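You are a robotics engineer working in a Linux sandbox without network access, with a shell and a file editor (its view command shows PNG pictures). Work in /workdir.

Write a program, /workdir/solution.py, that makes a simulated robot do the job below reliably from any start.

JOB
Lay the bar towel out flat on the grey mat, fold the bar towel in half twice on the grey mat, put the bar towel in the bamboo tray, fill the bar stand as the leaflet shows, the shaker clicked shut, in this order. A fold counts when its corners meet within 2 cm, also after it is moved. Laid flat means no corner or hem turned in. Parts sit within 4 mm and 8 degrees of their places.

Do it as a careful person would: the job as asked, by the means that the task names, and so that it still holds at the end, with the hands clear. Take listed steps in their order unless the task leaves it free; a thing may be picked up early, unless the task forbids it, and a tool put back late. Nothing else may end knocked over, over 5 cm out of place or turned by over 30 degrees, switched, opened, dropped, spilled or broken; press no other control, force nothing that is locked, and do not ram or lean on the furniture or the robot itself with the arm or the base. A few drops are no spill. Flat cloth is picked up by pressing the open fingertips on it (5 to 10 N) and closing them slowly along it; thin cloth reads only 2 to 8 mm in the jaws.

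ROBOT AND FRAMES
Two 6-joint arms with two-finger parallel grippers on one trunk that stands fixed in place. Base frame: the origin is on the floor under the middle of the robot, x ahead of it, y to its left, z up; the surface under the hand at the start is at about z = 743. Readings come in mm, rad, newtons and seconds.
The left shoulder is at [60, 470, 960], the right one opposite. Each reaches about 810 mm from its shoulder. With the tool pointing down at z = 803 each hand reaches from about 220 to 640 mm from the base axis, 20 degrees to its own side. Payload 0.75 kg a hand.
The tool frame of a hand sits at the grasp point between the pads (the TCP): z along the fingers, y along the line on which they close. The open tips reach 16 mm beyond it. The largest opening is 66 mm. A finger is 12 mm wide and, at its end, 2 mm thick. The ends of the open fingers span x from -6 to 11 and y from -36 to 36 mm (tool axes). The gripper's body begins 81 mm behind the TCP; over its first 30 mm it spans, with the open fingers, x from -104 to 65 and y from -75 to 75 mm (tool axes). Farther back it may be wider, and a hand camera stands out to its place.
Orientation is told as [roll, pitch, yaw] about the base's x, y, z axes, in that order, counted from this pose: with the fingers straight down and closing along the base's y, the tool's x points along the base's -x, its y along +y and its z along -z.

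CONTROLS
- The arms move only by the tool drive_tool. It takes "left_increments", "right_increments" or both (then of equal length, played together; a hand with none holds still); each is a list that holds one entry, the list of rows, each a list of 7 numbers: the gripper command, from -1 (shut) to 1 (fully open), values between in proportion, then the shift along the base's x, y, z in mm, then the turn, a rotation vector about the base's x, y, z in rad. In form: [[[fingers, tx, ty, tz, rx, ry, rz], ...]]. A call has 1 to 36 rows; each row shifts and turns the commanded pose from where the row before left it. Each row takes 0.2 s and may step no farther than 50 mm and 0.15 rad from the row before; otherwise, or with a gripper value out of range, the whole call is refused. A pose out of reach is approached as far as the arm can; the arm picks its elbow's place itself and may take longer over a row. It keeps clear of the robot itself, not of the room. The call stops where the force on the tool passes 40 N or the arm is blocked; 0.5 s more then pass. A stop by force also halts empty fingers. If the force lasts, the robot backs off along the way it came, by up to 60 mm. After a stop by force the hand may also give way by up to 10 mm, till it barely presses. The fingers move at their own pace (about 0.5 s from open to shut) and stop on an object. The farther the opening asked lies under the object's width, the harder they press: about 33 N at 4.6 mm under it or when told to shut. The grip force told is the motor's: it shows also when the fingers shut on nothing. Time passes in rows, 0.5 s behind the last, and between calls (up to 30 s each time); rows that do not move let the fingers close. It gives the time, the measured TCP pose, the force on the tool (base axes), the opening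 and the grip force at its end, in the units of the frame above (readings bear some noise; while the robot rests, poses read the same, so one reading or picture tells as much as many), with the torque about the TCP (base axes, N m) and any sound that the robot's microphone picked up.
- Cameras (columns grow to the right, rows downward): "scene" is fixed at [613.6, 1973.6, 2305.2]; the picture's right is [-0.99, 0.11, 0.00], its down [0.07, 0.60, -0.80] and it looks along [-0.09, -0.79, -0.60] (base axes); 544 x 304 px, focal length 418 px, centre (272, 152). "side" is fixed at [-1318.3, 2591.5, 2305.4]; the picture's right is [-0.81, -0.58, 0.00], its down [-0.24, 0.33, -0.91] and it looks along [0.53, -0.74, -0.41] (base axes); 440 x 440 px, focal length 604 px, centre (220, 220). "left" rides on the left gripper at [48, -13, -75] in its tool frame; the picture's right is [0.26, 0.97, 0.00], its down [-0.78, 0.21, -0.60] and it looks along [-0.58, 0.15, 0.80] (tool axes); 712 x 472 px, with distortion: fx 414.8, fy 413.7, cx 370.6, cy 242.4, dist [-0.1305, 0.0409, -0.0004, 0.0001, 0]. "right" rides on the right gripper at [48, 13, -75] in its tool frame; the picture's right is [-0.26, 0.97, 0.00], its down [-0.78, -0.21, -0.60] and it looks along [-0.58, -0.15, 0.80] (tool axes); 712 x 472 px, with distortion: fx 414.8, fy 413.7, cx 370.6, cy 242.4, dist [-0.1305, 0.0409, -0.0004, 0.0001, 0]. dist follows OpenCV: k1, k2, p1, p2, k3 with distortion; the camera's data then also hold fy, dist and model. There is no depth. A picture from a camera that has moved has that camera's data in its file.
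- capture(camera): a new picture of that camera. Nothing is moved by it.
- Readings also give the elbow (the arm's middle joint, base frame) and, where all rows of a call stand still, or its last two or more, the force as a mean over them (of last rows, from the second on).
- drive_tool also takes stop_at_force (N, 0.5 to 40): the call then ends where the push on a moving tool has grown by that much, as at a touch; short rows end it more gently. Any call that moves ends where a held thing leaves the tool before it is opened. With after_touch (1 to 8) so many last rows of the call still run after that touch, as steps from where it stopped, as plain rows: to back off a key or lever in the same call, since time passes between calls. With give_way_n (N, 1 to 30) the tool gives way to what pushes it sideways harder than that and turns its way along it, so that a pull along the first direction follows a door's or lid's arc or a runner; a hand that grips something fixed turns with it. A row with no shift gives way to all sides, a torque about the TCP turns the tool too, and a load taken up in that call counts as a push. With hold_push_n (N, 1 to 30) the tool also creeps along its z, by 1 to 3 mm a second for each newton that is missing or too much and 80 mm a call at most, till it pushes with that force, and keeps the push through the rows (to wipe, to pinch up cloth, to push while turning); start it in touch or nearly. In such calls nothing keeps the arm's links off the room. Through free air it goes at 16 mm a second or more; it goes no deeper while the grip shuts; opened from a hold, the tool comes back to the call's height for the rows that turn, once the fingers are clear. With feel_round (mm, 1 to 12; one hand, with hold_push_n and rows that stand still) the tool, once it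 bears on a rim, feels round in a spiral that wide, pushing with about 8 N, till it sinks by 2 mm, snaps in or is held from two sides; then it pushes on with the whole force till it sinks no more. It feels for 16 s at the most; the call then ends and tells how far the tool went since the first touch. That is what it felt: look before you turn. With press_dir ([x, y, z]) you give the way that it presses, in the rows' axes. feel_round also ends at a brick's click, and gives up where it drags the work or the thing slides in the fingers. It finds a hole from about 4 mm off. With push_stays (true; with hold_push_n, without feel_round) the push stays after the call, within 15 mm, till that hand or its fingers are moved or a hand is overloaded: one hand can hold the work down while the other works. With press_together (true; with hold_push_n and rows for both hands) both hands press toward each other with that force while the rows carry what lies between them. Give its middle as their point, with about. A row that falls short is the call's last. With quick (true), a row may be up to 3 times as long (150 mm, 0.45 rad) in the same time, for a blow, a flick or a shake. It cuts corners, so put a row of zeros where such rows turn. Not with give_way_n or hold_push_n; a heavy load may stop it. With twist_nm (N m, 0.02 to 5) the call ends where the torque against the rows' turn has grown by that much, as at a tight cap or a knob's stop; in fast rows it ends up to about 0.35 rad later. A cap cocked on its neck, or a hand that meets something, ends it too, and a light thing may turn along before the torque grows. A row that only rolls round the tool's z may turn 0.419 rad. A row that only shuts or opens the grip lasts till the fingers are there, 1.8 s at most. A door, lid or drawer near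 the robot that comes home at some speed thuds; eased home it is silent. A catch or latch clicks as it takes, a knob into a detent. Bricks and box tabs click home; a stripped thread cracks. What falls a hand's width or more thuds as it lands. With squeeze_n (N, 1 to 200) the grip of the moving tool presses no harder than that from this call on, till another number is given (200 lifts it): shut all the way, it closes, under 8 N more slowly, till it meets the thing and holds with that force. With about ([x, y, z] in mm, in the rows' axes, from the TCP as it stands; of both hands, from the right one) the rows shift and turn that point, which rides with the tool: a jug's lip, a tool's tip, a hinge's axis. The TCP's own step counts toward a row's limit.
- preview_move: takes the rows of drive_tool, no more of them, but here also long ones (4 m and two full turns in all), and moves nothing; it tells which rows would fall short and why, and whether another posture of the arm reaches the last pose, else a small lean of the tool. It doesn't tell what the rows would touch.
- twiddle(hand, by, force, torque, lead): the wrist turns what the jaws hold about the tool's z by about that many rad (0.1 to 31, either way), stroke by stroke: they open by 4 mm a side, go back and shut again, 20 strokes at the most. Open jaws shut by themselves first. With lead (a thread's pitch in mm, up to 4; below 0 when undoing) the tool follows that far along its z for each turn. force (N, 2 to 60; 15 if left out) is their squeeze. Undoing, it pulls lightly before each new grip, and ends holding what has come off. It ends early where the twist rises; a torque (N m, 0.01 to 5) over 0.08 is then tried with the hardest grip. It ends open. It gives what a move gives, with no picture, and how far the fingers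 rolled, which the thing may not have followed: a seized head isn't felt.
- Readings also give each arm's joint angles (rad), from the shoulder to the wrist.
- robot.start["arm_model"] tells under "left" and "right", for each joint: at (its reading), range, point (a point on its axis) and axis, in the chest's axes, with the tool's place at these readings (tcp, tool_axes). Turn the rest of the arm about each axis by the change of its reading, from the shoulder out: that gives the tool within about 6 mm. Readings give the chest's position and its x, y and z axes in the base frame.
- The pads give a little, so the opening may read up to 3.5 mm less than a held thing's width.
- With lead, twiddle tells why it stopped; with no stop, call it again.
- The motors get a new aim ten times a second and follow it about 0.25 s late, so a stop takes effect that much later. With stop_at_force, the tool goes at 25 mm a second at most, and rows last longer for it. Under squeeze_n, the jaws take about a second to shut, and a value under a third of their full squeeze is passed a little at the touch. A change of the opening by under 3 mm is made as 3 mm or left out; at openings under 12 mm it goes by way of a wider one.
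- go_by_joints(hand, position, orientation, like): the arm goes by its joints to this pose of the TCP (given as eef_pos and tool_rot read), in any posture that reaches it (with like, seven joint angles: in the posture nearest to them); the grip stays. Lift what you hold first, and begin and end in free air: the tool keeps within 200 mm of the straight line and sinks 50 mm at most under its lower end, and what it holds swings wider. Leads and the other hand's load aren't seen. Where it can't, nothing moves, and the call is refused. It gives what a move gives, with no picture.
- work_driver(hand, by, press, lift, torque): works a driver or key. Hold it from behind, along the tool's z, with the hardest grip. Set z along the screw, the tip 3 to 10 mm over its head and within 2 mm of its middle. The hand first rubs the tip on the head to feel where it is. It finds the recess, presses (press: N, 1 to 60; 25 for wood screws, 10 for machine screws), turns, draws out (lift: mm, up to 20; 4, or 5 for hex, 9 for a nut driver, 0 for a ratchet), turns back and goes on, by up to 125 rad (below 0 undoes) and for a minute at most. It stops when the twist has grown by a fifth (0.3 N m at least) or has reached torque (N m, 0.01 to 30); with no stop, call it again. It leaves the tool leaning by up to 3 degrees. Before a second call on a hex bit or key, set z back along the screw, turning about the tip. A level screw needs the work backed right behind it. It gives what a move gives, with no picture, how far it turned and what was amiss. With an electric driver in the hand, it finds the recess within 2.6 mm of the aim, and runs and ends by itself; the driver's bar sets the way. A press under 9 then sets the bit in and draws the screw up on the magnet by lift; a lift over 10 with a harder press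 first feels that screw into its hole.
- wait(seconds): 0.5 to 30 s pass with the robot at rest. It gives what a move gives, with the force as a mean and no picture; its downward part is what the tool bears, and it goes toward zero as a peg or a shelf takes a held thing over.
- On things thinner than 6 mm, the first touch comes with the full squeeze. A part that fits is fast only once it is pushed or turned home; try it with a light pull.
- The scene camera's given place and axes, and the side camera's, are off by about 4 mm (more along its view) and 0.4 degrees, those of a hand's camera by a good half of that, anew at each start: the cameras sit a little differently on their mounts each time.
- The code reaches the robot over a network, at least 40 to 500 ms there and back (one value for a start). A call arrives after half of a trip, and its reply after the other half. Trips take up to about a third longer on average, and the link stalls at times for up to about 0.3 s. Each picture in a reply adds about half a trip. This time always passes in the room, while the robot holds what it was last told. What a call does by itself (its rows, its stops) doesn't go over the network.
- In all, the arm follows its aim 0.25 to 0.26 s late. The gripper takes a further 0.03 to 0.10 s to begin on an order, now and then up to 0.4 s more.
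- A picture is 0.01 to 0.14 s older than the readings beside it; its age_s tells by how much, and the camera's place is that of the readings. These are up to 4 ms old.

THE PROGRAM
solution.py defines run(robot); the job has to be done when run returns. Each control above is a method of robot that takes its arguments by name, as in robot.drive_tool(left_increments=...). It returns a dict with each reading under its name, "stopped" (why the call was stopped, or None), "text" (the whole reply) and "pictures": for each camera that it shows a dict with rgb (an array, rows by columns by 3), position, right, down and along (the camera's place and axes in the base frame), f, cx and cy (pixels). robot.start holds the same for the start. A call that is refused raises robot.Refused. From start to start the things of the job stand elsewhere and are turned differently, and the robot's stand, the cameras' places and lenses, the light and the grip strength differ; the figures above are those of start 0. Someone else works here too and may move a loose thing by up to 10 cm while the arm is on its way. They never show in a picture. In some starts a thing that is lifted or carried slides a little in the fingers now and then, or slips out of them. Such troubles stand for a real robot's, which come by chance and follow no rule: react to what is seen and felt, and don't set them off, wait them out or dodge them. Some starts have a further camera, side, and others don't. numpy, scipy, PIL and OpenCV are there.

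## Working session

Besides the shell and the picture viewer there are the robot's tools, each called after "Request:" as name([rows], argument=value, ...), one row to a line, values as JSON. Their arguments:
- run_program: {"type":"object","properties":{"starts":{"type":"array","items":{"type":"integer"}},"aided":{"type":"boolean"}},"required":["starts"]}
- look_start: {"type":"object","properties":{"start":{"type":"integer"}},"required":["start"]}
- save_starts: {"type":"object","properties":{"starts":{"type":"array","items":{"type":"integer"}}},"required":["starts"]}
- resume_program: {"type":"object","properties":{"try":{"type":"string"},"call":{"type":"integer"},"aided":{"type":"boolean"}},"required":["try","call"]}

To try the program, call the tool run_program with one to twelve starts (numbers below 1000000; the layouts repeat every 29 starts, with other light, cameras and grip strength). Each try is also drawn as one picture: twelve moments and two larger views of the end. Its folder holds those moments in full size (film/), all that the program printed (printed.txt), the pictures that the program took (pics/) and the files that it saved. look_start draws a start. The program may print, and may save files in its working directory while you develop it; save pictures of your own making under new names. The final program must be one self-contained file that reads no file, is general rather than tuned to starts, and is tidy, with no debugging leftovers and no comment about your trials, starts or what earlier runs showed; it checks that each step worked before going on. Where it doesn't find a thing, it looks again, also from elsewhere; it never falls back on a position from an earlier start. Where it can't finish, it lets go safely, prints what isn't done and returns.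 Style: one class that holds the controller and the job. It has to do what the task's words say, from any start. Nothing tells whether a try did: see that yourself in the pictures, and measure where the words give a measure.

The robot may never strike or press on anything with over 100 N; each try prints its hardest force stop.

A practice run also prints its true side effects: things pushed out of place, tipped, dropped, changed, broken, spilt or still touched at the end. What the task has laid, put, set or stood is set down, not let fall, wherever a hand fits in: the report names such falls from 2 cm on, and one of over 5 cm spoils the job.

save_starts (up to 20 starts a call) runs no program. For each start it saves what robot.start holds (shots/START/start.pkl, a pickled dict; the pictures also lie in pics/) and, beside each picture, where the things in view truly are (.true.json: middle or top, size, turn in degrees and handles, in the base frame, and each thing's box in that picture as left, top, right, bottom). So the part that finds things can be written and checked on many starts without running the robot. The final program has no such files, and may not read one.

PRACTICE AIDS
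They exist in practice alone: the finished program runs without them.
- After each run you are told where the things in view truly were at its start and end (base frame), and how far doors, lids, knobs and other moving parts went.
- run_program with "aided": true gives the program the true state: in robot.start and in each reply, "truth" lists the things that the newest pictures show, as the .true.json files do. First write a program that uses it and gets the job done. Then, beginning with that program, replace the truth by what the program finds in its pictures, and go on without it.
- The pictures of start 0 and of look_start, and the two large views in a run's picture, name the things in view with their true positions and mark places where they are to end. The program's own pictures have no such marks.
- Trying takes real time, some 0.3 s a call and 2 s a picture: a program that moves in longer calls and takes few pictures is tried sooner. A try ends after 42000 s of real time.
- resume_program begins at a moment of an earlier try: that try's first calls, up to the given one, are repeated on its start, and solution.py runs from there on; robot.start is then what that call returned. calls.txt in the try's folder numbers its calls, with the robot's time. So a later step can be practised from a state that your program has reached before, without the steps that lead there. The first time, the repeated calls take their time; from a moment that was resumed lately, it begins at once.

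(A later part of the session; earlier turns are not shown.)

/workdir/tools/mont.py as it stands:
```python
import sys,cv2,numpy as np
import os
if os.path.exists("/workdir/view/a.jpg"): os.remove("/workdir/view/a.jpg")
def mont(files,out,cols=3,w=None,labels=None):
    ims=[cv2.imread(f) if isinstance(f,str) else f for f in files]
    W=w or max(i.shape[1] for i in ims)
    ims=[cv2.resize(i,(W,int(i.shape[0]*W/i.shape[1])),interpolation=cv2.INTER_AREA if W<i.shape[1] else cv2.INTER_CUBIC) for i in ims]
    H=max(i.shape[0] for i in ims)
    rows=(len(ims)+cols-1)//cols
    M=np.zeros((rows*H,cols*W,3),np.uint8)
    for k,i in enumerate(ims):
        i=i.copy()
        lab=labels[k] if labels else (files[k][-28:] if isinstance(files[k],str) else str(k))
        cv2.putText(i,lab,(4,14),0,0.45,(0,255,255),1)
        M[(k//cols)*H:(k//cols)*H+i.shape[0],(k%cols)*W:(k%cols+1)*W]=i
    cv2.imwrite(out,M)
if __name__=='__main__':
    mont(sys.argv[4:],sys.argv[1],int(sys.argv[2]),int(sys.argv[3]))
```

```bash
cd /workdir; cat src/50_bar_vision.py; ls runs/128_start307 | head; sed -n '345,375p' runs/128_start307/calls.txt | cut -c1-220
```

```text
    # ------------------------------------------------------------------ seeing the bar parts

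    def fingers_in(self, view):
        """The pixels of a view that its own hand's fingers hide."""
        if view["gap"] > FULL_OPENING - 2:
            return self.finger_shadow[view["hand"]]
        shape, mask = hand_shape(view["gap"]), np.zeros(view["rgb"].shape[:2], np.uint8)
        for side in (1, -1):
            finger = shape[(shape[:, 2] > -56) & (side * shape[:, 1] > 0)]
            cv2.fillConvexPoly(mask, cv2.convexHull(project(view, placed(view["tool"], finger)).astype(np.int32)), 1)
        return grow(mask, 4)

    def see_edges(self, view):
        """Add to a view its colour gradients, and how clearly an edge runs through each pixel (as a double angle)."""
        if "slopes" not in view:
            image = cv2.GaussianBlur(np.log(view["rgb"].astype(np.float32) + 25), (0, 0), 1.0)
            dx, dy = view["slopes"] = [cv2.Sobel(image, -1, *order) / 8 for order in ((1, 0), (0, 1))]
            tensor = np.dstack([(dx * dx - dy * dy).sum(2), 2 * (dx * dy).sum(2), (dx * dx + dy * dy).sum(2)])
            tensor = cv2.GaussianBlur(tensor, (0, 0), 0.8)
            gold = np.clip((-0.22 - magenta(view["rgb"])) / 0.12, 0, 1)
            dark = np.clip((0.55 - view["rgb"].max(2) / np.percentile(view["rgb"].max(2), 65)) / 0.15, 0, 1)
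            clear = ~self.fingers_in(view)
            view["cues"] = (np.dstack([tensor[..., :2] / (tensor[..., 2:] + 0.0025), gold, dark, clear])
                            * clear[..., None]).astype(np.float32)
        return view

    @staticmethod
    def traced(view, points, tangents):
        """Pixels and normals of edge points."""
        pixels = project(view, points)
        return pixels, unit(project(view, points + 0.2 * tangents) - pixels)[:, ::-1] * [-1, 1]

    def likeness(self, views, name, profile, feet):
        """How well the views agree that a round shape stands at each place of a small patch."""
        middle = feet.mean(0)
        total, weight = 0.0, 0.7
        for view in views:
            if in_picture(view, project(view, middle + profile[-1, 0] / 2 * UP), -20):
                points, tangents = silhouette(profile, view["eye"] - middle)
                angles = 2 * bearing(self.traced(view, points + middle, tangents)[1].T)
                core = np.linspace(0, profile[-1, 0] * UP, 8)
                pixels = project(view, feet[:, None] + np.r_[core, points]).astype(np.float32)
                inner, cues = np.split(cv2.remap(self.see_edges(view)["cues"], pixels, None, cv2.INTER_LINEAR), [8], 1)
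                gold, dark = inner[..., 2].mean(1), inner[..., 3].mean(1)
                tone = {"bottle": dark - gold, "muddler": 0.5 - gold, "hole": 0.5 - gold}.get(name, gold)
                seen = cues[..., 4].mean(1)
                total += (cues[..., 0] * np.cos(angles) + cues[..., 1] * np.sin(angles)).mean(1) + 0.25 * tone * seen
                weight += seen
        return np.broadcast_to(total / weight, len(feet))

    def likeness_map(self, views, name, profile, grid):
        """The likeness over a large grid of places, patch by patch."""
        tiles = [np.split(band, band.shape[1] // 20, axis=1) for band in np.split(grid, len(grid) // 20)]
        return np.block([[self.likeness(views, name, profile, tile.reshape(-1, 3)).reshape(20, 20) for tile in band]
                         for band in tiles])

    def in_sight(self, eye, points, ignore):
        """Whether points are hidden neither by the stand's top nor by a part."""
        crossing = eye + (points - eye) * (self.stand[2] - eye[2]) / (points[:, 2:] - eye[2])
        aside = (np.abs((crossing - self.stand[:3]) @ turn(self.stand[3] * UP))[:, :2] > STAND_HALF).any(1)
        seen = aside | (points[:, 2] > self.stand[2] - 6)
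        for name, foot in self.parts.items():
            if name not in ignore:
                seen &= ~hidden_by(PROFILES[name], eye - foot, points - foot)
        return seen

    def fit_edges(self, views, model, values, freedom, ignore=(), enough=20):
        """Adjust the values of a model, which tells its edge points for a view, till they lie on the views' edges.

        Tells the values and the share of points that met an edge.
        """
        first = values = np.array(values, float)
        for reach in (7.0, 3.0, 1.5):
            found = []
            for view in views:
                points, tangents, place = model(view, values)
                spots = place(values, points)
                pixels, normals = self.traced(view, spots, place(values, points + tangents) - spots)
                keep = in_picture(view, pixels) & (sample(self.see_edges(view)["cues"][..., 4], pixels) > 0.9)
                keep &= self.in_sight(view["eye"], spots, ignore)
                if keep.sum() < 8:
                    continue
                pixels, normals, scale = pixels[keep], normals[keep], view["f"] / norm(spots[keep] - view["eye"])
                steps = np.linspace(-1, 1, 61)
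                probes = (pixels[:, None] + (reach * scale + 1)[:, None, None] * steps[:, None] * normals[:, None])
                dx, dy = (cv2.remap(slope, probes.astype(np.float32), None, cv2.INTER_CUBIC)
                          for slope in view["slopes"])
                nx, ny = normals.T[..., None, None]
                strength = (norm(dx * nx + dy * ny) - norm(dy * nx - dx * ny)) * (1 - 0.4 * steps ** 2)
                hits = probes[np.arange(len(probes)), strength.argmax(1)]
                clarity = np.clip(strength.max(1) / 0.05, 0, 1)
                found.append((view, points[keep], hits, normals, clarity, 0.5 + 0.4 * scale))
            if not found:
                return first, 0.0

            def misses(values):
                return np.concatenate([((project(view, place(values, points)) - hits) * normals).sum(1) / blur
                                       for view, points, hits, normals, _, blur in found])

            trust = np.concatenate([entry[4] for entry in found])
            values = least_squares(lambda v: np.r_[trust * soften(misses(v), reach / 2), (v - first) / freedom],
                                   values).x
        return values, (trust * (np.abs(misses(values)) < 1.3)).sum() / max(len(trust), enough)

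    def fit_part(self, views, name, foot, rise=0.05):
        """The exact place of an upright part that stands near foot, and how well it fits there."""
        def model(view, foot):
            return *silhouette(PROFILES[name], view["eye"] - foot), np.add

        return self.fit_edges(views, model, foot, [20, 20, rise], [name])

    def side_view(self, place):
        """A picture of a place from the right hand, shifted so that it agrees with the left one about the stand."""
        station = self.mat + [40, -20, 190]
        self.swing({"right": self.aloft("right", station, attitude(bearing(place - station), 0.45))})
        view = self.look("right")
        stand, quality = self.fit_stand([view], self.stand)
        shift = place - stand[:3] - turn((stand - self.stand)[3] * UP) @ (place - self.stand[:3])
        self.say('side', shift, quality)  #DBG
        return dict(view, eye=view["eye"] + shift) if quality > GOOD_FIT else view

    def fit_held(self, name, views):
        """See how a part has shifted and tipped in the fingers, and note its pose in the tool frame."""
        grip = GRIPS[name][0] * UP
        tool, pivots = self.pose("left"), np.array([[0, 1, 0], np.cross([0, 1, 0], self.held[1][:, 2])])

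        def pose(values):
            rotation = turn(values[3:] @ pivots) @ self.held[1]
            return placed(self.held, grip) + values[:3] - rotation @ grip, rotation

        def model(view, values):
            foot, rotation = pose(values)
            eye = ((view["eye"] - tool[0]) @ tool[1] - foot) @ rotation
            return *silhouette(PROFILES[name], eye), lambda values, points: placed(tool, placed(pose(values), points))

        near, far = (self.fit_edges(views, model, np.zeros(5), freedom, [name])
                     for freedom in np.outer([1, 4], [1, 0.4, 0.7, 0.015, 0.006]))
        self.held = pose(far[0] if far[1] > near[1] + 0.06 else near[0])
        self.say('held', near[0] * [1, 1, 1, 57, 57], near[1], far[0] * [1, 1, 1, 57, 57], far[1], self.off(name, placed(tool, placed(self.held, PROFILES[name][-1, 0] / 2 * UP)) - PROFILES[name][-1, 0] / 2 * UP), 57 * (tool[1] @ self.held[1])[:2, 2], self.tr(name).get('tilt'))  #DBG

    def fit_stand(self, views, stand):
        """The exact x, y, z and yaw of the stand's top, and how well it fits there."""
        pieces = [(ring(0, radius)[0] + [along, 0, 0], ring(0, radius)[1]) for along, radius in HOLES.values()]
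        corners = np.array([[1, 1, 0], [1, -1, 0], [-1, -1, 0], [-1, 1, 0]]) * [*STAND_HALF, 0]
        pieces += [(np.linspace(a, b, 14)[1:-1], np.tile(unit(b - a), (12, 1)))
                   for a, b in zip(corners, np.roll(corners, 1, 0))]

        def place(values, points):
            return points @ turn(-values[3] * UP) + values[:3]

        return self.fit_edges(views, lambda *_: (*map(np.concatenate, zip(*pieces)), place), stand, [20, 20, 1, 0.2],
                              enough=80)

    def search_stand(self, views, grid):
        """Find the stand by its holes and by the parts that are in them."""
        height = STAND_Z - TABLE_Z
        maps = [self.likeness_map(views, name, PROFILES[name], grid + (height - GRIPS[name][1]) * UP)
                if name in self.seated else self.likeness_map(views, "hole", np.array([[height, radius]]), grid)
                for name, (_, radius) in HOLES.items()]
        yaws = np.radians(np.arange(0, 360, 2))
        votes = np.array([sum(ndimage.shift(likeness, -along / 3 * compass(yaw)[:2], order=1)
                              for likeness, (along, _) in zip(maps, HOLES.values())) for yaw in yaws])
        best = np.unravel_index(votes.argmax(), votes.shape)
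        self.stand = np.r_[grid[best[1:]][:2], STAND_Z, yaws[best[0]]]
        for name in self.seated:
            self.parts[name] = self.seat(name)

    def search_bar(self, views):
        """Find the stand and the loose parts anywhere beside the mat. Tells the names of what was not found."""
        x, y = np.mgrid[150:810:3, 60:720:3]
        grid = np.dstack([x, y + self.mat[1], np.full(x.shape, TABLE_Z)])
        self.search_stand(views, grid)
        free = (np.abs((grid - self.stand[:3]) @ turn(self.stand[3] * UP))[..., :2] > STAND_HALF + 5).any(2)
        loose = [name for name in GRIPS if name not in self.seated]
        maps = {name: self.likeness_map(views, name, PROFILES[name], grid) for name in loose}
        while maps:
            name = max(maps, key=lambda name: (maps[name] * free).max())
            self.parts[name] = grid[np.unravel_index((maps.pop(name) * free).argmax(), free.shape)]
            free &= norm(grid - self.parts[name]) > PROFILES[name][:, 1].max() + 12
        quality = {}
        self.stand, quality["stand"] = self.fit_stand(views, self.stand)
        for name in loose:
            fits = [self.fit_part(views, name, self.parts[name])]
            if name == loose[0] and fits[0][1] < GOOD_FIT + 0.15:
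                fits.append(self.fit_part(views, name, self.seat(name), 3))
            self.parts[name], quality[name] = max(fits, key=lambda fit: fit[1])
        self.say('bar', {n: round(100 * q) for n, q in quality.items()})  #DBG
        return [name for name in quality if quality[name] < GOOD_FIT]

    def survey_bar(self):
        """Look at the bar things from several sides, and from more if need be. Tells the names of what is missing."""
        views = []
        self.swing({"right": self.resting_pose("right")})
        for stations in (((380, 360, 0.9), (380, 430, -0.6), (540, 380, 0.0), (450, 330, -1.3)),
                         ((560, 540, 0.4), (300, 560, 1.4), (290, 300, -1.8), (540, 200, -0.5))):
            views += [self.look_at("left", np.array([x, self.mat[1] + y, STAND_Z]), heading, 440)
                      for x, y, heading in stations]
            missing = self.search_bar(views)
            if not missing:
                break
        return missing

    def see_label(self, views):
        """The heading of the bottle's label, a patch that is bluer than the glass below it."""
        out = compass(np.radians(np.arange(360)))
        total, weight = np.zeros((2, 360)), 0.02
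        for view in views:
            foot = self.fit_part([view], "bottle", self.parts["bottle"])[0]
            points = foot + 15.5 * out + np.r_[8:23:2, 30:45:2][:, None, None] * UP
            pixels = project(view, points)
            blue = sample(np.log((view["rgb"][..., 2] + 10.0) / (view["rgb"][..., 0] + 10.0)), pixels)
            seen = np.maximum((unit((view["eye"] - foot) * [1, 1, 0]) * out).sum(1) - 0.4, 0)
            seen *= sample(view["cues"][..., 4], pixels).min(0) * self.in_sight(view["eye"], points[8], ["bottle"])
            contrast = blue[8:].mean(0) - blue[:8].mean(0)
            total += seen * np.array([contrast, ndimage.gaussian_filter1d(contrast, 4, order=1, mode="wrap")])
            weight += seen
        contrast, slope = total / weight
        sides = np.roll(slope, LABEL_DEGREES // 2) - np.roll(slope, -(LABEL_DEGREES // 2))
        return np.radians((ndimage.uniform_filter1d(contrast, LABEL_DEGREES, mode="wrap") + 3 * sides).argmax())
calls.txt
film
film.png
pics
printed.txt
solution.py
345 621.5 s drive_tool
346 621.6 s capture
347 622.8 s drive_tool
348 624.3 s drive_tool
349 625.1 s drive_tool
350 625.9 s drive_tool
351 626.8 s drive_tool
352 627.6 s drive_tool
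353 628.5 s drive_tool
354 629.6 s drive_tool
355 631.2 s drive_tool
356 633.5 s drive_tool
357 635.2 s drive_tool
358 636.6 s drive_tool
359 637.6 s drive_tool
360 638.4 s drive_tool
361 644.1 s drive_tool
362 644.2 s capture
363 647.9 s drive_tool
364 648.1 s capture
365 650.0 s drive_tool
366 650.1 s capture
367 653.0 s drive_tool
368 653.2 s capture
369 665.2 s drive_tool
370 665.3 s capture
371 667.7 s drive_tool
372 667.9 s capture
373 673.2 s drive_tool
374 673.3 s capture
375 676.4 s drive_tool
```

```bash
cd /workdir; cat src/05_funcs.py src/10_arm.py
```

```text
class Trouble(Exception):
    """A step of the job cannot be carried out."""


def norm(v):
    return np.linalg.norm(v, axis=-1)


def unit(v):
    v = np.asarray(v, float)
    return v / np.maximum(np.linalg.norm(v, axis=-1, keepdims=True), 1e-12)


def turn(vector):
    return Rotation.from_rotvec(vector).as_matrix()


def turn_vector(matrix):
    return Rotation.from_matrix(matrix).as_rotvec()


def wrap(angle):
    return (angle + np.pi) % (2 * np.pi) - np.pi


def bearing(v):
    return np.arctan2(v[1], v[0])


def compass(angle):
    return np.stack([np.cos(angle), np.sin(angle), np.zeros_like(angle)], axis=-1)


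def at_height(point, z):
    return np.array([point[0], point[1], z], float)


def attitude(heading, lean=0.0, spin=0.0):
    """Tool rotation with the fingers swung by lean from straight down toward heading, then spun about them."""
    return turn(heading * UP) @ turn([0.0, -lean, 0.0]) @ FINGERS_DOWN @ turn(-spin * UP)


def increments(poses):
    """Rows of shift and turn that lead through poses."""
    return np.array([np.r_[b[0] - a[0], turn_vector(b[1] @ a[1].T)] for a, b in zip(poses, poses[1:])])


def pressing(force):
    """The options of a move during which the tool presses down."""
    return {"hold_push_n": force, "press_dir": [0, 0, -1]}


def sample(image, pixels):
    """Interpolated values of a one-channel image at (column, row) places of any shape."""
    return ndimage.map_coordinates(image, [pixels[..., 1], pixels[..., 0]], order=1, mode="nearest")


def soften(residuals, scale):
    """Residuals under a Cauchy loss, so that outliers weigh little in a least-squares fit."""
    return np.sign(residuals) * scale * np.sqrt(np.log1p((residuals / scale) ** 2))


def correlation(a, b):
    return unit((a - a.mean()).ravel()) @ unit((b - b.mean()).ravel())


def lens_rays(view, pixels):
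    """Rays through pixels, in the camera's axes."""
    pixels = np.asarray(pixels, float).reshape(-1, 1, 2)
    if not len(pixels):
        return np.zeros((0, 3))
    matrix = np.array([[view["f"], 0, view["cx"]], [0, view["fy"], view["cy"]], [0, 0, 1]])
    flat = cv2.undistortPointsIter(pixels, matrix, np.asarray(view["dist"]), None, None, (3, 20, 1e-6))
    return np.c_[flat.reshape(-1, 2), np.ones(len(pixels))]


def rays(view, pixels):
    return unit(lens_rays(view, pixels) @ view["axes"].T)


def on_level(view, pixels, z):
    """Where the rays through pixels meet the level plane at height z."""
    ray = rays(view, pixels)
    return view["eye"] + ray * ((z - view["eye"][2]) / np.minimum(ray[:, 2], -1e-3))[:, None]


def project(view, points):
    """Pixels of points; those behind the camera or far beside its view land well outside the picture."""
    local = (np.asarray(points, float) - view["eye"]) @ view["axes"]
    flat = np.clip(local[..., :2] / np.maximum(local[..., 2:], 1e-3), -3, 3)
    x, y = flat[..., 0], flat[..., 1]
    k1, k2, p1, p2, k3 = view["dist"]
    r2 = x * x + y * y
    radial = 1 + r2 * (k1 + r2 * (k2 + r2 * k3))
    u = x * radial + 2 * p1 * x * y + p2 * (r2 + 2 * x * x)
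    v = y * radial + p1 * (r2 + 2 * y * y) + 2 * p2 * x * y
    return np.stack([view["f"] * u + view["cx"], view["fy"] * v + view["cy"]], axis=-1)


def in_picture(view, pixels, margin=4):
    size = np.array(view["rgb"].shape[1::-1])
    return ((pixels >= margin) & (pixels < size - margin)).all(axis=-1)


def meet(origins, directions):
    """The point nearest to several rays, and its largest distance from them."""
    across = np.eye(3) - np.einsum("ni,nj->nij", directions, directions)
    point = np.linalg.lstsq(across.sum(0), np.einsum("nij,nj->i", across, origins), rcond=None)[0]
    return point, norm(np.einsum("nij,nj->ni", across, point - np.asarray(origins))).max()


def disc(radius):
    return cv2.getStructuringElement(cv2.MORPH_ELLIPSE, (2 * radius + 1, 2 * radius + 1))


def grow(mask, radius):
    """Dilate a mask, or erode it for a negative radius."""
    change = cv2.dilate if radius > 0 else cv2.erode
    return change(mask.astype(np.uint8), disc(abs(radius))) > 0


def magenta(rgb):
    """How far a colour lies from green: high for the towel, near zero for greys, low for wood, lowest for gold."""
    image = np.log(cv2.GaussianBlur(rgb.astype(np.float32), (0, 0), 0.8) + 15)
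    return image[..., 0] + image[..., 2] - 2 * image[..., 1]


def chart(view, image, z):
    """A picture redrawn on the level plane at height z, indexed by x and y in mm from CHART_ORIGIN."""
    x, y = np.mgrid[:CHART_SIZE[0] // 4, :CHART_SIZE[1] // 4] * 4 + 1.5
    pixels = project(view, np.dstack([x, y, np.full(x.shape, z)]) + CHART_ORIGIN).astype(np.float32)
    return cv2.remap(image.astype(np.float32), cv2.resize(pixels, CHART_SIZE[::-1]), None, cv2.INTER_LINEAR)


def on_chart(image, points):
    return sample(image.astype(np.float32, copy=False), (np.asarray(points) - CHART_ORIGIN)[..., 1::-1])


def chart_points(cells, z):
    return np.c_[cells, np.full(len(cells), z)] + CHART_ORIGIN


def largest_patch(mask):
    labels, count = ndimage.label(mask)
    return labels == 1 + np.bincount(labels.ravel())[1:].argmax() if count else mask


def fit_line(points):
    """Middle and direction (from the first point toward the last) of a line through points, and their scatter."""
    middle = points.mean(0)
    _, spread, axes = np.linalg.svd(points - middle, full_matrices=False)
    return middle, axes[0] * np.sign(axes[0] @ (points[-1] - points[0]) + 1e-9), spread[1] / np.sqrt(len(points))


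def outline(mask, z):
    """Points 1 mm apart, anticlockwise around a patch of the chart."""
    contour = max(cv2.findContours(mask.astype(np.uint8), cv2.RETR_EXTERNAL, cv2.CHAIN_APPROX_NONE)[0], key=len)
    cells = ndimage.gaussian_filter1d(contour[:, 0, ::-1].astype(float), 1.5, axis=0, mode="wrap")
    length = np.r_[0, np.cumsum(norm(np.diff(cells, axis=0)))]
    return chart_points(np.column_stack([np.interp(np.arange(length[-1]), length, column) for column in cells.T]), z)


def rectangle(points):
    """Middle, axes (nearest to the base's) and size of a patch that is about rectangular."""
    angle = np.radians(cv2.minAreaRect(points[:, :2].astype(np.float32))[2])
    axes = turn(wrap(4 * angle) / 4 * UP)
    low, high = np.percentile(points @ axes, [2, 98], axis=0)
    return axes @ (low + high) / 2, axes, (high - low)[:2] / 0.96


def depth_in(profile, points):
    """How far points lie inside a round part, given in the part's own axes; negative outside."""
    heights, radii = profile.T
    inward = np.interp(points[..., 2], heights, radii) - norm(points[..., :2])
    level = np.minimum(points[..., 2] - heights[0], heights[-1] - points[..., 2])
    return np.where(np.maximum(inward, level) < 0, -np.hypot(inward, level), np.minimum(inward, level))


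def hidden_by(profile, eye, points, behind=False):
    """Whether a round part lies on the lines of sight before points, or also behind them; all in the part's axes."""
    way = unit(points - eye)
    size = profile[-1, 0] / 2 + 20
    lengths = (way @ (profile[-1, 0] / 2 * UP - eye))[:, None] + np.linspace(-size, size, 50)
    inside = depth_in(profile, eye + lengths[..., None] * way[:, None]) > 0.3
    return (inside & (behind | (lengths < norm(points - eye)[:, None]))).any(1)


def ring(height, radius):
    """Points about 4 mm apart on a level circle, and its tangents there."""
    angles = np.linspace(0, 2 * np.pi, int(1.6 * radius), endpoint=False)
    return radius * compass(angles) + height * UP, compass(angles + np.pi / 2)


def silhouette(profile, eye):
    """Points and tangents of a round part's outline and top rim as seen from an eye, in the part's axes."""
    pieces = [ring(*vertex) for vertex in profile[::-1]]
    for (z0, r0), (z1, r1) in zip(profile, profile[1:]):
        cosine = (r0 + (r1 - r0) / (z1 - z0) * (eye[2] - z0)) / norm(eye[:2])
        for way in (1, -1) if abs(cosine) < 1 else ():
            out = compass(bearing(eye) + way * np.arccos(cosine))
            line = np.linspace(r0 * out + z0 * UP, r1 * out + z1 * UP, int((z1 - z0) / 5) + 2)
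            pieces.append((line, np.tile(unit(line[1] - line[0]), (len(line), 1))))
    points, tangents = map(np.concatenate, zip(*pieces))
    keep = ~hidden_by(profile, eye, points, True) | (points[:, 2] == min(profile[-1, 0], eye[2]))
    return points[keep], tangents[keep]


def hand_shape(opening):
    """Points on the fingers and on the front faces of the gripper's body and cameras, in the tool frame."""
    points = []
    for z in np.linspace(-81, 16, 15):
        low, high, thick = (np.interp(z, [-55, -12, 16], ends) for ends in ([-30, -12, -2], [30, 14, 9], [22, 13, 3]))
        points += [(x, side * (opening / 2 + y), z) for x in np.linspace(low, high, 5) for y in (1.6 - z / 10, thick)
                   for side in (1, -1)]
    for low, high, half, z in ((-28, 28, 75, -81), (35, 68, 35, -72), (-110, -40, 25, -100)):
        points += [(x, y, z) for x in np.linspace(low, high, 6) for y in np.linspace(-half, half, half // 6 + 1)]
    return np.array(points)


def placed(pose, points):
    return pose[0] + points @ pose[1].T


def raised(pose, height):
    return pose[0] + height * UP, pose[1]


def lowest_tip(lean):
    """The point in the tool frame with which leaning fingers touch a level surface."""
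    return TIP + [np.clip(25 * lean, -5, 5), 0, 0]


def slanted(tip, roll, spin=0.0, lean=0.0, yaw=0.0, opening=0.0):
    """A pose with the fingers swung to the left by roll and ahead by lean, and the lower fingertip at a point.

    Without spin the fingers close along y, with a quarter turn along x.
    """
    rotation = turn(yaw * UP) @ turn([roll, 0, 0]) @ attitude(0.0, lean, -spin)
    return tip - rotation @ (TIP - [0, opening / 2, 0]), rotation


def slow_closing(opening):
    return np.r_[[opening] * 6, np.arange(opening - 7, 5, -7), 0, 0]


def edge_pose(point, inward, rotation, thickness, opening):
    """A pose with the inner fingertip at a point on cloth of some thickness, and the outer one down on the mat."""
    roll = min(thickness / max(opening, 14), EDGE_ROLL)
    rolled = turn(roll * np.cross(inward, UP)) @ rotation
    tip = at_height(point, MAT_Z) + max(opening, 10) / 2 * (roll * UP - inward)
    return tip - rolled @ lowest_tip(-rotation[2, 0]), rolled


def grip_pose(name, foot, heading, lean):
    rotation = attitude(heading, lean)
    return foot + GRIPS[name][0] * UP - rotation @ PAD, rotation


def grip_width(name):
    return 2 * np.interp(GRIPS[name][0] + 3, *PROFILES[name].T)


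class Bartender:
    """Controls the two arms and does the job."""

    def __init__(self, robot):
        self.robot = robot
        self.now = robot.start
        self.arm = {hand: self.read_arm(robot.start, hand) for hand in HANDS}
        self.error = {hand: np.zeros(len(ARM_ERROR)) for hand in HANDS}
        self.slack = {hand: np.zeros(6) for hand in HANDS}
        self.opening = {hand: FULL_OPENING for hand in HANDS}
        self.mount = {hand: self.read_mount(robot.start, hand) for hand in HANDS}
        self.finger_shadow = {}
        self.mat = None
        self.mat_yaw = 0.0
        self.dice = np.random.default_rng(0)
        self.inset = {}
        self.margins = {}
        self.last_grip = None
        self.folded = False
        self.parts = {}
        self.tray = None
        self.stand = None
        self.seated = []
        self.held = None
        self.clicks = 0
        #INIT

    # ------------------------------------------------------------------ kinematics

    @staticmethod
    def read_arm(start, hand):
        model = start["arm_model"][hand]
        chest = np.array(start["chest position"])
        return {"at": np.array(model["at"])[JOINTS], "range": np.array(model["range"])[JOINTS],
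                "points": np.array(model["point"])[JOINTS] + chest, "axes": unit(np.array(model["axis"])[JOINTS]),
                "tcp": np.array(model["tcp"]) + chest,
                "tool": Rotation.from_matrix(np.array(model["tool_axes"]).T).as_matrix()}

    @staticmethod
    def read_pose(reply, hand):
        rotation = Rotation.from_euler("xyz", reply[hand + "_tool_rot"]).as_matrix() @ FINGERS_DOWN
        return np.array(reply[hand + "_eef_pos"], float), rotation

    def read_mount(self, start, hand):
        """The given pose of a hand's camera, in the tool frame."""
        picture = start["pictures"][hand]
        position, rotation = self.read_pose(start, hand)
        axes = Rotation.from_matrix(np.c_[picture["right"], picture["down"], picture["along"]]).as_matrix()
        return rotation.T @ (picture["position"] - position), rotation.T @ axes

    def chain(self, hand, joints):
        """The arm as its motors tell it: TCP, tool rotation, and a point and the axis of each joint."""
        arm = self.arm[hand]
        steps = turn(arm["axes"] * (joints - arm["at"])[:, None])
        rotation, shift = np.eye(3), np.zeros(3)
        points, axes = np.empty((6, 3)), np.empty((6, 3))
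        for i, step in enumerate(steps):
            points[i] = rotation @ arm["points"][i] + shift
            axes[i] = rotation @ arm["axes"][i]
            rotation = rotation @ step
            shift = points[i] - rotation @ arm["points"][i]
        return rotation @ arm["tcp"] + shift, rotation @ arm["tool"], points, axes

    def weight_torque(self, hand, joints):
        """The torque (N m) that the arm's own weight puts on each joint."""
        _, rotation, points, axes = self.chain(hand, joints)
        centres = np.array([points[1:3].mean(0), points[[2, 4]].mean(0), points[4] + rotation @ [10, 0, 80]])
        borne = np.array([0.8, 0.7, 0.8]) * (np.arange(6)[:, None] <= [1, 2, 5])
        lever = borne @ centres - borne.sum(1)[:, None] * points
        return 9.81e-3 * (lever[:, 0] * axes[:, 1] - lever[:, 1] * axes[:, 0])

    def invert(self, hand, pose, joints):
        """Refine joint angles at which the chain nearly takes a pose."""
        for _ in range(2):
            position, rotation, points, axes = self.chain(hand, joints)
            miss = np.r_[(pose[0] - position) / 300, turn_vector(pose[1] @ rotation.T)]
            jacobian = np.c_[np.cross(axes, position - points) / 300, axes]
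            joints = joints + np.linalg.solve(jacobian @ jacobian.T + 2e-3 * np.eye(6), jacobian @ miss)
        return joints

    def joints(self, hand):
        return self.invert(hand, self.read_pose(self.now, hand), np.array(self.now[hand + "_joint angles"])[JOINTS])

    def true_pose(self, hand, joints, error=None, torque=None):
        """Where the tool is at some joint readings, once the arm's errors are counted in."""
        error = self.error[hand] if error is None else error
        torque = self.weight_torque(hand, joints) if torque is None else torque
        position, rotation, _, _ = self.chain(hand, joints + error[:6] + error[6:12] * torque)
        return position + error[12:], rotation

    def pose(self, hand):
        return self.true_pose(hand, self.joints(hand))

    def tip(self, hand):
        position, rotation = self.pose(hand)
        return position + rotation @ TIP

    def shoulder(self, hand):
        return self.arm[hand]["points"][1]

    def outward(self, hand, point):
        """Heading from a hand's shoulder to a point."""
        return bearing(np.asarray(point)[:2] - self.shoulder(hand)[:2])

    def posture(self, hand, pose, near=None):
        """Closed-form joint angles with the elbow up, and the forearm rolled least or nearest to given angles."""
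        arm = self.arm[hand]
        shoulder, elbow, wrist = arm["points"][[1, 2, 4]]
        upper, lower = norm(elbow - shoulder), norm(wrist - elbow)

        def arm_angles(span):
            length = norm(span)
            lift = np.arccos((upper ** 2 + length ** 2 - lower ** 2) / (2 * upper * length))
            bend = np.arccos((length ** 2 - upper ** 2 - lower ** 2) / (2 * upper * lower))
            return np.array([arm["axes"][0, 2] * bearing(span), np.arccos(span[2] / length) - lift, bend])

        span = pose[0] - norm(arm["tcp"] - wrist) * pose[1][:, 2] - shoulder
        if not 130 < norm(span) < upper + lower - (7 if near is None else 2):
            return None
        joints = np.r_[arm["at"][:3] + arm_angles(span) - arm_angles(wrist - shoulder), 0, 0, 0]
        _, rotation, _, axes = self.chain(hand, joints)
        frame = np.c_[axes[3], axes[4], np.cross(axes[3], axes[4])]
        m = frame.T @ pose[1] @ rotation.T @ frame
        roll, pitch, spin = np.arctan2(m[1, 0], -m[2, 0]), np.arccos(min(m[0, 0], 1)), np.arctan2(m[0, 1], m[0, 2])
        if abs(wrap(roll - (0 if near is None else near[3]))) > np.pi / 2:
            roll, pitch, spin = wrap(roll + np.pi), -pitch, wrap(spin + np.pi)
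        joints[3:] = roll, pitch, spin * np.sign(axes[3] @ axes[5])
        return joints

    def reach(self, hand, pose, near=None):
        """Joint readings at which the hand truly takes a pose, or None if it cannot with ease."""
        error = self.error[hand]
        joints = self.posture(hand, (pose[0] - error[12:], pose[1]), near)
        low, high = (self.arm[hand]["range"] + [0.1, -0.1]).T
        if joints is None or (joints < low).any() or (joints > high).any():
            return None
        exact = self.invert(hand, (pose[0] - error[12:], pose[1]), joints)
        return exact - error[:6] - error[6:12] * self.weight_torque(hand, exact)

    def in_reach(self, hand, pose, rises):
        """Whether a hand can take a pose at several heights, without a flip of its wrist between them."""
        postures = [self.reach(hand, raised(pose, rise)) for rise in rises]
        return all(joints is not None for joints in postures) and np.ptp(postures, axis=0).max() < 1

    def aloft(self, hand, point, rotation=None, spare=8.0):
        """A pose at a point in the air, tipped outward no more than it takes to get there with some reach to spare."""
        point = np.asarray(point, float)
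        outward = self.outward(hand, point)
        for tilt in np.arange(0.0, 1.3, 0.05):
            tipped = turn(tilt * compass(outward - np.pi / 2)) @ (attitude(outward) if rotation is None else rotation)
            if self.reach(hand, (point + spare * unit(point - self.shoulder(hand)), tipped)) is not None:
                break
        return point, tipped

    # ------------------------------------------------------------------ motion

    def gap(self, hand):
        return self.now[hand + "_finger_gap"]

    def force(self, hand):
        return np.array(self.now.get(hand + "_mean force", self.now[hand + "_contact_force"]))

    def drive(self, steps, openings=None, **options):
        """Send rows of (shift, turn) for one or both hands. Tells why they were stopped, if they were."""
        rows, before = {}, {hand: self.joints(hand) for hand in steps}
        for hand, step in steps.items():
            wanted = np.broadcast_to((openings or {}).get(hand, self.opening[hand]), len(step))
            rows[hand] = np.c_[np.clip(wanted / FULL_OPENING * 2 - 1, -1, 1), step]
            self.opening[hand] = float(wanted[-1])
        for first in range(0, max(map(len, rows.values())), 36):
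            batch = {hand + "_increments": [row[first:first + 36].tolist()] for hand, row in rows.items()}
            self.now = self.robot.drive_tool(**batch, **options)
            self.clicks += any(sound in str(self.now.get("heard")) for sound in ("snap", "click"))
            if self.now["stopped"]:
                break
        for hand, joints in before.items():
            moved = self.joints(hand) - joints
            self.slack[hand] = np.where(np.abs(moved) > 0.008, np.sign(moved), self.slack[hand])
        return self.now["stopped"]

    def aim_of(self, hand, joints, slack):
        """The commanded pose that holds the joints there, against their friction and the arm's weight."""
        torque = self.weight_torque(hand, joints)
        return self.chain(hand, joints + slack * (JOINT_PLAY + LOAD_PLAY * np.abs(torque)) - JOINT_GIVE * torque)[:2]

    def follow(self, tracks, openings=None, **options):
        """Lead the joints through equally long lists of angles, taking up their play on the way."""
        steps, slack = {}, dict(self.slack)
        for hand, track in tracks.items():
            last = self.joints(hand)
            aims = [self.aim_of(hand, last, slack[hand])]
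            for joints in track:
                slack[hand] = np.clip(slack[hand] + (joints - last) * 4 / JOINT_PLAY, -1, 1)
                aims.append(self.aim_of(hand, joints, slack[hand]))
                last = joints
            steps[hand] = increments(aims)
        sizes = [np.maximum(norm(step[:, :3]) / 49, norm(step[:, 3:]) / 0.147) for step in steps.values()]
        pieces = np.max(sizes, axis=0).astype(int) + 1
        stopped = self.drive({hand: np.repeat(step / pieces[:, None], pieces, axis=0) for hand, step in steps.items()},
                             {hand: np.repeat(row, pieces) for hand, row in (openings or {}).items()}, **options)
        self.slack = slack
        return stopped

    def glide(self, paths, step=35.0, **options):
        """Move hands in straight lines through equally long lists of poses, by about step each row."""
        last = {hand: self.pose(hand) for hand in paths}
        tracks = {hand: [self.joints(hand)] for hand in paths}
        for poses in zip(*paths.values()):
            legs = {hand: (pose[0] - last[hand][0], turn_vector(pose[1] @ last[hand][1].T))
                    for hand, pose in zip(paths, poses)}
            count = 1 + int(max(max(norm(shift) / step, norm(spin) / max(0.13, step / 330))
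                                for shift, spin in legs.values()))
            for hand, (shift, spin) in legs.items():
                for part in np.arange(1, count + 1) / count:
                    pose = last[hand][0] + part * shift, turn(part * spin) @ last[hand][1]
                    joints = self.reach(hand, pose, tracks[hand][-1])
                    if joints is None and part < 1:
                        nearer = pose[0] + 12 * unit(self.shoulder(hand) - pose[0])
                        joints = self.reach(hand, (nearer, pose[1]), tracks[hand][-1])
                    if joints is None:
                        raise Trouble(f"the {hand} hand cannot reach {np.round(pose[0])}")
                    tracks[hand].append(joints)
            last = dict(zip(paths, poses))
        return self.follow({hand: track[1:] for hand, track in tracks.items()}, **options)

    def swing(self, goals):
        """Move hands through free air by evenly turning their joints, and again if a straight wrist held them up."""
        ends = {hand: self.reach(hand, pose) for hand, pose in goals.items()}
        for hand, end in ends.items():
            if end is None:
                raise Trouble(f"the {hand} hand cannot reach {np.round(goals[hand][0])}")
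        for _ in range(3):
            rows = max(max(np.abs(end - self.joints(hand)).max() / 0.14, norm(goals[hand][0] - self.pose(hand)[0]) / 40)
                       for hand, end in ends.items())
            tracks = {hand: np.linspace(self.joints(hand), end, int(rows) + 2)[1:] for hand, end in ends.items()}
            if self.follow(tracks) or "out of reach" not in self.now["text"]:
                return

    def set_fingers(self, hands, opening, rows):
        """Bring the fingers evenly to an opening, over so many rows."""
        for _ in range(2):
            ramps = {hand: np.linspace(self.gap(hand), opening, rows + 1)[1:] for hand in hands}
            if not self.drive({hand: np.zeros((rows, 6)) for hand in hands}, ramps):
                return
```

```bash
cd /workdir; ls runs/128_start307/pics | tail -50 | tr '\n' ' '; cat tools/pu.py; cat dev/bar2.py; cat dev/rig.py
```

```text
562_left.json 562_left.png 568_left.json 568_left.png 570_left.json 570_left.png 572_left.json 572_left.png 574_left.json 574_left.png 576_left.json 576_left.png 578_left.json 578_left.png 580_left.json 580_left.png 582_left.json 582_left.png 587_left.json 587_left.png 590_left.json 590_left.png 592_left.json 592_left.png 594_left.json 594_left.png 596_left.json 596_left.png 598_left.json 598_left.png 600_left.json 600_left.png 602_left.json 602_left.png 607_left.json 607_left.png 609_left.json 609_left.png 611_left.json 611_left.png 613_left.json 613_left.png 616_left.json 616_left.png 618_left.json 618_left.png 620_left.json 620_left.png 622_left.json 622_left.png # pu.py cols width run_S:n[,n..] : pictures of an unaided run (pics numbering)
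import sys,glob,cv2; sys.path[:0]=['/workdir/tools']
from mont import mont
ims=[];L=[]
for a in sys.argv[3:]:
    r,ns=a.split(':'); r=r.replace('_','_start')
    for n in ns.split(','):
        for f in glob.glob(f'/workdir/runs/{r}/pics/{int(n):03d}_*.png'):
            ims.append(cv2.imread(f)[::-1,::-1].copy()); L.append(f.split('start')[1][:-4])
mont(ims,'/workdir/view/a.jpg',int(sys.argv[1]),int(sys.argv[2]),L)
import sys; sys.path.insert(0,'/workdir/dev')
from ex import *
def main(b):
    b.calibrate(); b.mark('cal'); b.fill_stand()
    b.say('DONE',(b.tr('bottle')['yaw']-b.tr('stand')['yaw']+180)%360-180)
run=go(main)
import os
os.environ['OMP_NUM_THREADS']='1'; os.environ['OPENBLAS_NUM_THREADS']='1'
import sys,pickle,time,traceback,re,glob
from job import *
cv2.setNumThreads(1)
np.set_printoptions(precision=1,suppress=True,linewidth=220)
def mine(b,p): return (np.array(p,float)-b.truth['grey mat']['top'])@turn(-b.mat_yaw*UP)+b.mat
class Tap:
    def __init__(s,robot,rig): s._r=robot; s._g=rig; s.start=robot.start; s.Refused=robot.Refused
    def __getattr__(s,n):
        def f(**k):
            t=time.time(); o=getattr(s._r,n)(**k); g=s._g; g.n+=1
            if n!='capture': pickle.dump((g.n,n,k,{a:b for a,b in o.items() if a not in('truth','pictures','text')}),open('calls.pkl','ab'))
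            if o.get('truth'): g.truth.update({x['name']:x for x in o['truth']})
            if n!='capture' and 'time' in o:
                hs=[h for h in HANDS if h+'_increments' in k]
                snd=[l for l in o['text'].split('\n') if re.search('sound|heard|click|thud|short|felt|feel',l)]
                print(g.n,n,{a:b for a,b in k.items() if 'incr' not in a},'t',o['time'],'real',round(time.time()-t),*[(h[0],len(k[h+'_increments'][0]),o[h+'_eef_pos'],o[h+'_contact_force'],o[h+'_finger_gap']) for h in hs],o['stopped'] or '',snd or '',file=g.calls,flush=True)
            return o
        return f
class Rig(Bartender):
    def __init__(s,robot,state=None):
        s.n=0; s.truth={x['name']:x for x in robot.start.get('truth',[])}
        s.out=open('out.txt','w'); s.calls=open('moves.txt','w'); os.makedirs('v',exist_ok=True)
        s.start_no=int(re.search(r'start(\d+)',os.getcwd()).group(1))
        if state:
            s.__dict__.update(pickle.load(open(state,'rb'))); s.robot=Tap(robot,s); s.now=robot.start if 'left_eef_pos' in robot.start else s.now
        else: super().__init__(Tap(robot,s))
        pickle.dump((s.n,'start',{},{a:b for a,b in s.now.items() if a not in('truth','pictures','text')}),open('calls.pkl','wb'))
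    def say(s,*a): print(f'[{s.n}]',*[np.round(x,2) if isinstance(x,float) else x for x in a],file=s.out,flush=True)
    def state(s): return {k:v for k,v in s.__dict__.items() if k not in('robot','out','calls')}
    def mark(s,name):
        pickle.dump(s.state(),open(f'state_{s.n}_{name}.pkl','wb')); s.say('MARK',name,'t',s.now.get('time'))
    def look(s,hand):
        v=super().look(hand); w={k:x for k,x in v.items() if k!='rgb'}; w['png']=cv2.imencode('.jpg',v['rgb'][...,::-1],[1,97,cv2.IMWRITE_JPEG_SAMPLING_FACTOR,cv2.IMWRITE_JPEG_SAMPLING_FACTOR_444])[1]; w['truth']=dict(s.truth)
        pickle.dump(w,open(f'v/{s.n:04d}_{hand}.pkl','wb')); v['n']=s.n; return v
    def corners(s): return mine(s,s.truth['bar towel']['own_corners'])
    def tw(s):
        t=s.truth.get('bar towel')
        if t: s.say('   TRUE',np.round(s.corners()-s.mat).astype(int).tolist(),t['lies_open'],t['top_z'],{k:v for k,v in t.items() if k not in('name','centre','corners','own_corners','lies_open','top_z','box')} or '')
def loadv(f):
    v=pickle.load(open(f,'rb')); v['rgb']=cv2.imdecode(v['png'],1)[...,::-1].copy(); v['file']=f; v['n']=int(os.path.basename(f)[:4]); return v
class Off(Bartender):
    def __init__(s,f):
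        if os.path.isdir(f): f=sorted(glob.glob(f+'/state_*.pkl'),key=os.path.getmtime)[-1]
        s.__dict__.update(pickle.load(open(f,'rb')))
    def say(s,*a): print(*a)
    def tw(s): pass
    def mark(s,n): pass
def _tr(s,name): return [t for n,t in s.truth.items() if n.endswith(name)][0]
def _foot(s,name):
    t=_tr(s,name); return mine(s,t['centre'])-PROFILES[name][-1,0]/2*UP
def _off(s,name,foot):
    try: return foot-_foot(s,name)
    except Exception: return ''
for c in (Rig,Off): c.tr=_tr; c.foot=_foot; c.off=_off
def calls(d):
    f=open(d+'/calls.pkl','rb'); o=[]
    while True:
        try: o.append(pickle.load(f))
        except EOFError: return o
Off.corners=Rig.corners
```

```bash
cd /workdir; python3 tools/pu.py 2 700 128_307:407,409,411,413; cat runs/128_start307/printed.txt; cat src/20_calib.py | sed -n 1,80p; sed -n 1,60p dev/ex.py
```

```text
Not done: the bar stand is not filled, because the bottle cannot be found.

    # ------------------------------------------------------------------ cameras and calibration

    def look(self, hand):
        """A picture from a hand's camera, with the camera's corrected place."""
        view = dict(self.robot.capture(camera=hand)["pictures"][hand])
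        view.update(hand=hand, joints=self.joints(hand), gap=self.gap(hand))
        view["torque"] = self.weight_torque(hand, view["joints"])
        return self.place_view(view)

    def place_view(self, view, error=None):
        position, rotation = view["tool"] = self.true_pose(view["hand"], view["joints"], error, view["torque"])
        eye, axes = self.mount[view["hand"]]
        view.update(eye=position + rotation @ eye, axes=rotation @ axes)
        return view

    def viewing_pose(self, hand, target, rotation, distance, row=-0.15):
        """The pose in which a camera has the target before it; row shifts the target down the picture."""
        eye, axes = self.mount[hand]
        return target - rotation @ (eye + axes @ unit([0.0, row, 1.0]) * distance), rotation

    @staticmethod
    def crests(strength, normals, where):
        """Sub-pixel places and normals of the pixels at which strength peaks across its normal."""
        rows, columns = np.nonzero(where)
        pixels, normal, middle = np.c_[columns, rows].astype(float), normals[where], strength[where]
        before, after = sample(strength, pixels - normal), sample(strength, pixels + normal)
        peak = (middle > before) & (middle >= after)
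        pixels += normal * (0.5 * (before - after) / (before + after - 2 * middle - 1e-6))[:, None]
        return pixels[peak], normal[peak]

    def mat_marks(self, view):
        """Pixels and normals of the mat's border (normal toward the wood) and of its white cross."""
        image = cv2.GaussianBlur(view["rgb"].astype(np.float32), (0, 0), 1.2)
        light = image.mean(2)
        orange = image[..., 0] - image[..., 2]
        warmth = orange / (3 * light + 15)
        grey = ((warmth < 0.075) & (light > 90) & (image[..., 1] > 0.93 * light)).astype(np.float32)

        slope = np.dstack([cv2.Sobel(orange, -1, 1, 0), cv2.Sobel(orange, -1, 0, 1)]) / 8
        border, out = self.crests(norm(slope), unit(slope), norm(slope) > 5)
        keep = ((sample(grey, border - 4 * out) > 0.9) & (sample(grey, border - 9 * out) > 0.9)
                & (sample(warmth, border + 4 * out) > 0.1) & (sample(light, border + 4 * out) > 65))
        border, out = border[keep], out[keep]

        xx, yy, xy = (cv2.Sobel(light, -1, *order) / 4 for order in ((2, 0), (0, 2), (1, 1)))
        ridge = np.hypot((xx - yy) / 2, xy) - (xx + yy) / 2
        cross, over = self.crests(ridge, compass(0.5 * np.arctan2(-2 * xy, yy - xx))[..., :2], (ridge > 1) & (grey > 0))
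        keep = np.ones(len(cross), bool)
        for step in (7, 11):
            beside = np.array([cross - step * over, cross + step * over])
            shade = sample(light, beside)
            keep &= (sample(light, cross) > shade.max(0) + 5) & (np.ptp(shade, axis=0) < 10)
            keep &= sample(grey, beside).min(0) > 0.9
        pixels, normals = np.r_[border, cross[keep]], np.r_[out, over[keep]]
        inside = np.flatnonzero(in_picture(view, pixels, 7))[::5]
        return pixels[inside], normals[inside], inside < len(border)

    def mat_lines(self, view):
        """For each mark: its ray, the mat axis across its line, the line's offset, and its place on the table."""
        if "marks" not in view:
            view["marks"] = self.mat_marks(view)
        pixels, normals, is_border = view["marks"]
        places = on_level(view, pixels, MAT_Z)
        along = unit(on_level(view, pixels + normals[:, ::-1] * [-1, 1], MAT_Z) - places)
        across = np.cross(UP, along) @ turn(self.mat_yaw * UP)
        axis = np.abs(across).argmax(1)
        facing = across[np.arange(len(axis)), axis]
        keep = (np.abs(facing) > 0.95) & (rays(view, pixels)[:, 2] < -0.2)
        offset = is_border * np.sign(facing) * MAT_HALF[axis]
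        return lens_rays(view, pixels)[keep], axis[keep], offset[keep], places[keep]

    def find_mat(self, views):
        """A rough middle of the mat: the place that most marks agree on."""
        _, axis, offset, places = map(np.concatenate, zip(*map(self.mat_lines, views)))
        middle = []
        for i, span in enumerate(((300, 560), (-200, 200))):
            votes = (places[:, i] - offset)[axis == i]
            choices = np.arange(*span, 5.0)
            support = np.exp(-((votes - choices[:, None]) / 25) ** 2).sum(1)
from rig import *
def go(main,state=None):
    def run(robot):
        b=Rig(robot,state(robot) if callable(state) else state)
        try: main(b)
        except Exception: b.say(traceback.format_exc()[-700:])
        b.mark('end')
    return run
def st(run,name):
    def f(robot):
        s=int(re.search(r'start(\d+)',os.getcwd()).group(1))
        return sorted(glob.glob(f'/workdir/runs/{run}_start{s}/state_*_{name}.pkl'))[-1]
    return f
def overview(b,hands=HANDS):
    g={}
    for h in hands:
        R=attitude(-SIDE[h]*1.57,0.0)
        p=b.mat+[-70,SIDE[h]*310,340]
        while b.reach(h,(p,R)) is None: p=p+[0,SIDE[h]*8,-3]
        g[h]=(p,R)
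    b.opening={h:66 for h in HANDS}
    b.swing(g)
    vs=[b.see_towel(b.look(h)) for h in hands]; b.tw(); return vs
def tc(b): return b.corners()
def down(b,h,p,heading=None):
    heading=b.outward(h,p) if heading is None else heading
    q,R=b.touch_pose(h,at_height(p,744),heading)
    b.swing({h:(q+60*UP,R)}); b.glide({h:[(q+4*UP,R)]},25)
def hold(b,h,p,n=14):
    b.opening[h]=40; down(b,h,p); b.drive({h:np.zeros((4,6))},hold_push_n=n,press_dir=[0,0,-1],push_stays=True)
def wipe(b,h,p,q,n=2,w=0):
    b.opening[h]=w; down(b,h,p); b.drive({h:np.zeros((3,6))},hold_push_n=n,press_dir=[0,0,-1])
    e,R=b.touch_pose(h,at_height(q,b.tip(h)[2]),b.outward(h,q))
    b.glide({h:[(e,R)]},15,hold_push_n=n,press_dir=[0,0,-1]); b.say('wiped',b.tip(h)-q,b.force(h)); b.shift([h],50*UP)
def spread(b,hands,w,n=4):
    ramp=np.r_[[0]*4,np.arange(8,w,8),w,w]
    b.drive({h:np.zeros((len(ramp),6)) for h in hands},{h:ramp for h in hands},hold_push_n=n,press_dir=[0,0,-1])
def closeups(b,idx):
    cs=tc(b)
    for h,i in idx: b.look_at(h,cs[i],b.outward(h,cs[i]),200)
def runno(): return int(re.search(r'runs/(\d+)',os.getcwd()).group(1))
def sv(b,n):
    views,pts=b.survey_mat(); m,a,s=rectangle(pts); b.say('RECT',n,m-b.mat,bearing(a[:,0]),s,len(pts)); b.mark(n); return views,m,a,s
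def peek(b,h,target,heading,d=300):
    v=b.look_at(h,target,heading,d); b.tw(); return v
def edge_pinch(b,h,edge,inward,bite=36,w=50,roll=0.05,push=8,layers=2):
    side=np.sign(inward[1]); heading=bearing(inward)-side*np.pi/2
    point=at_height(edge+(bite-w/2)*inward,744.5)
    p,R=b.touch_pose(h,point,heading); T=turn(roll*np.cross(inward,UP))
    b.come_down({h:(point+T@(p-point),T@R)},w)
    ramp=np.r_[[w]*4,np.arange(w-8,2,-8),0,0]
    rows=np.outer(-np.diff(ramp,prepend=w)/2,np.r_[inward,0,0,0])
    if b.drive({h:rows},{h:ramp},hold_push_n=push,press_dir=[0,0,-1]): b.say('resend'); b.set_fingers([h],0,3)
    b.say('edge',b.gap(h),b.tip(h)-edge)
def tipped(b,h,tip,rot):
    axis=np.cross(compass(b.outward(h,tip)),UP)*[1,0.0,1]
    for t in np.arange(0,1.2,0.04):
        R=turn(t*unit(axis))@rot; p=tip-R@TIP
        if b.reach(h,(p+10*UP,R)) is not None and b.reach(h,(p,R)) is not None: return p,R
def flip(b,m,a,end=148):
```

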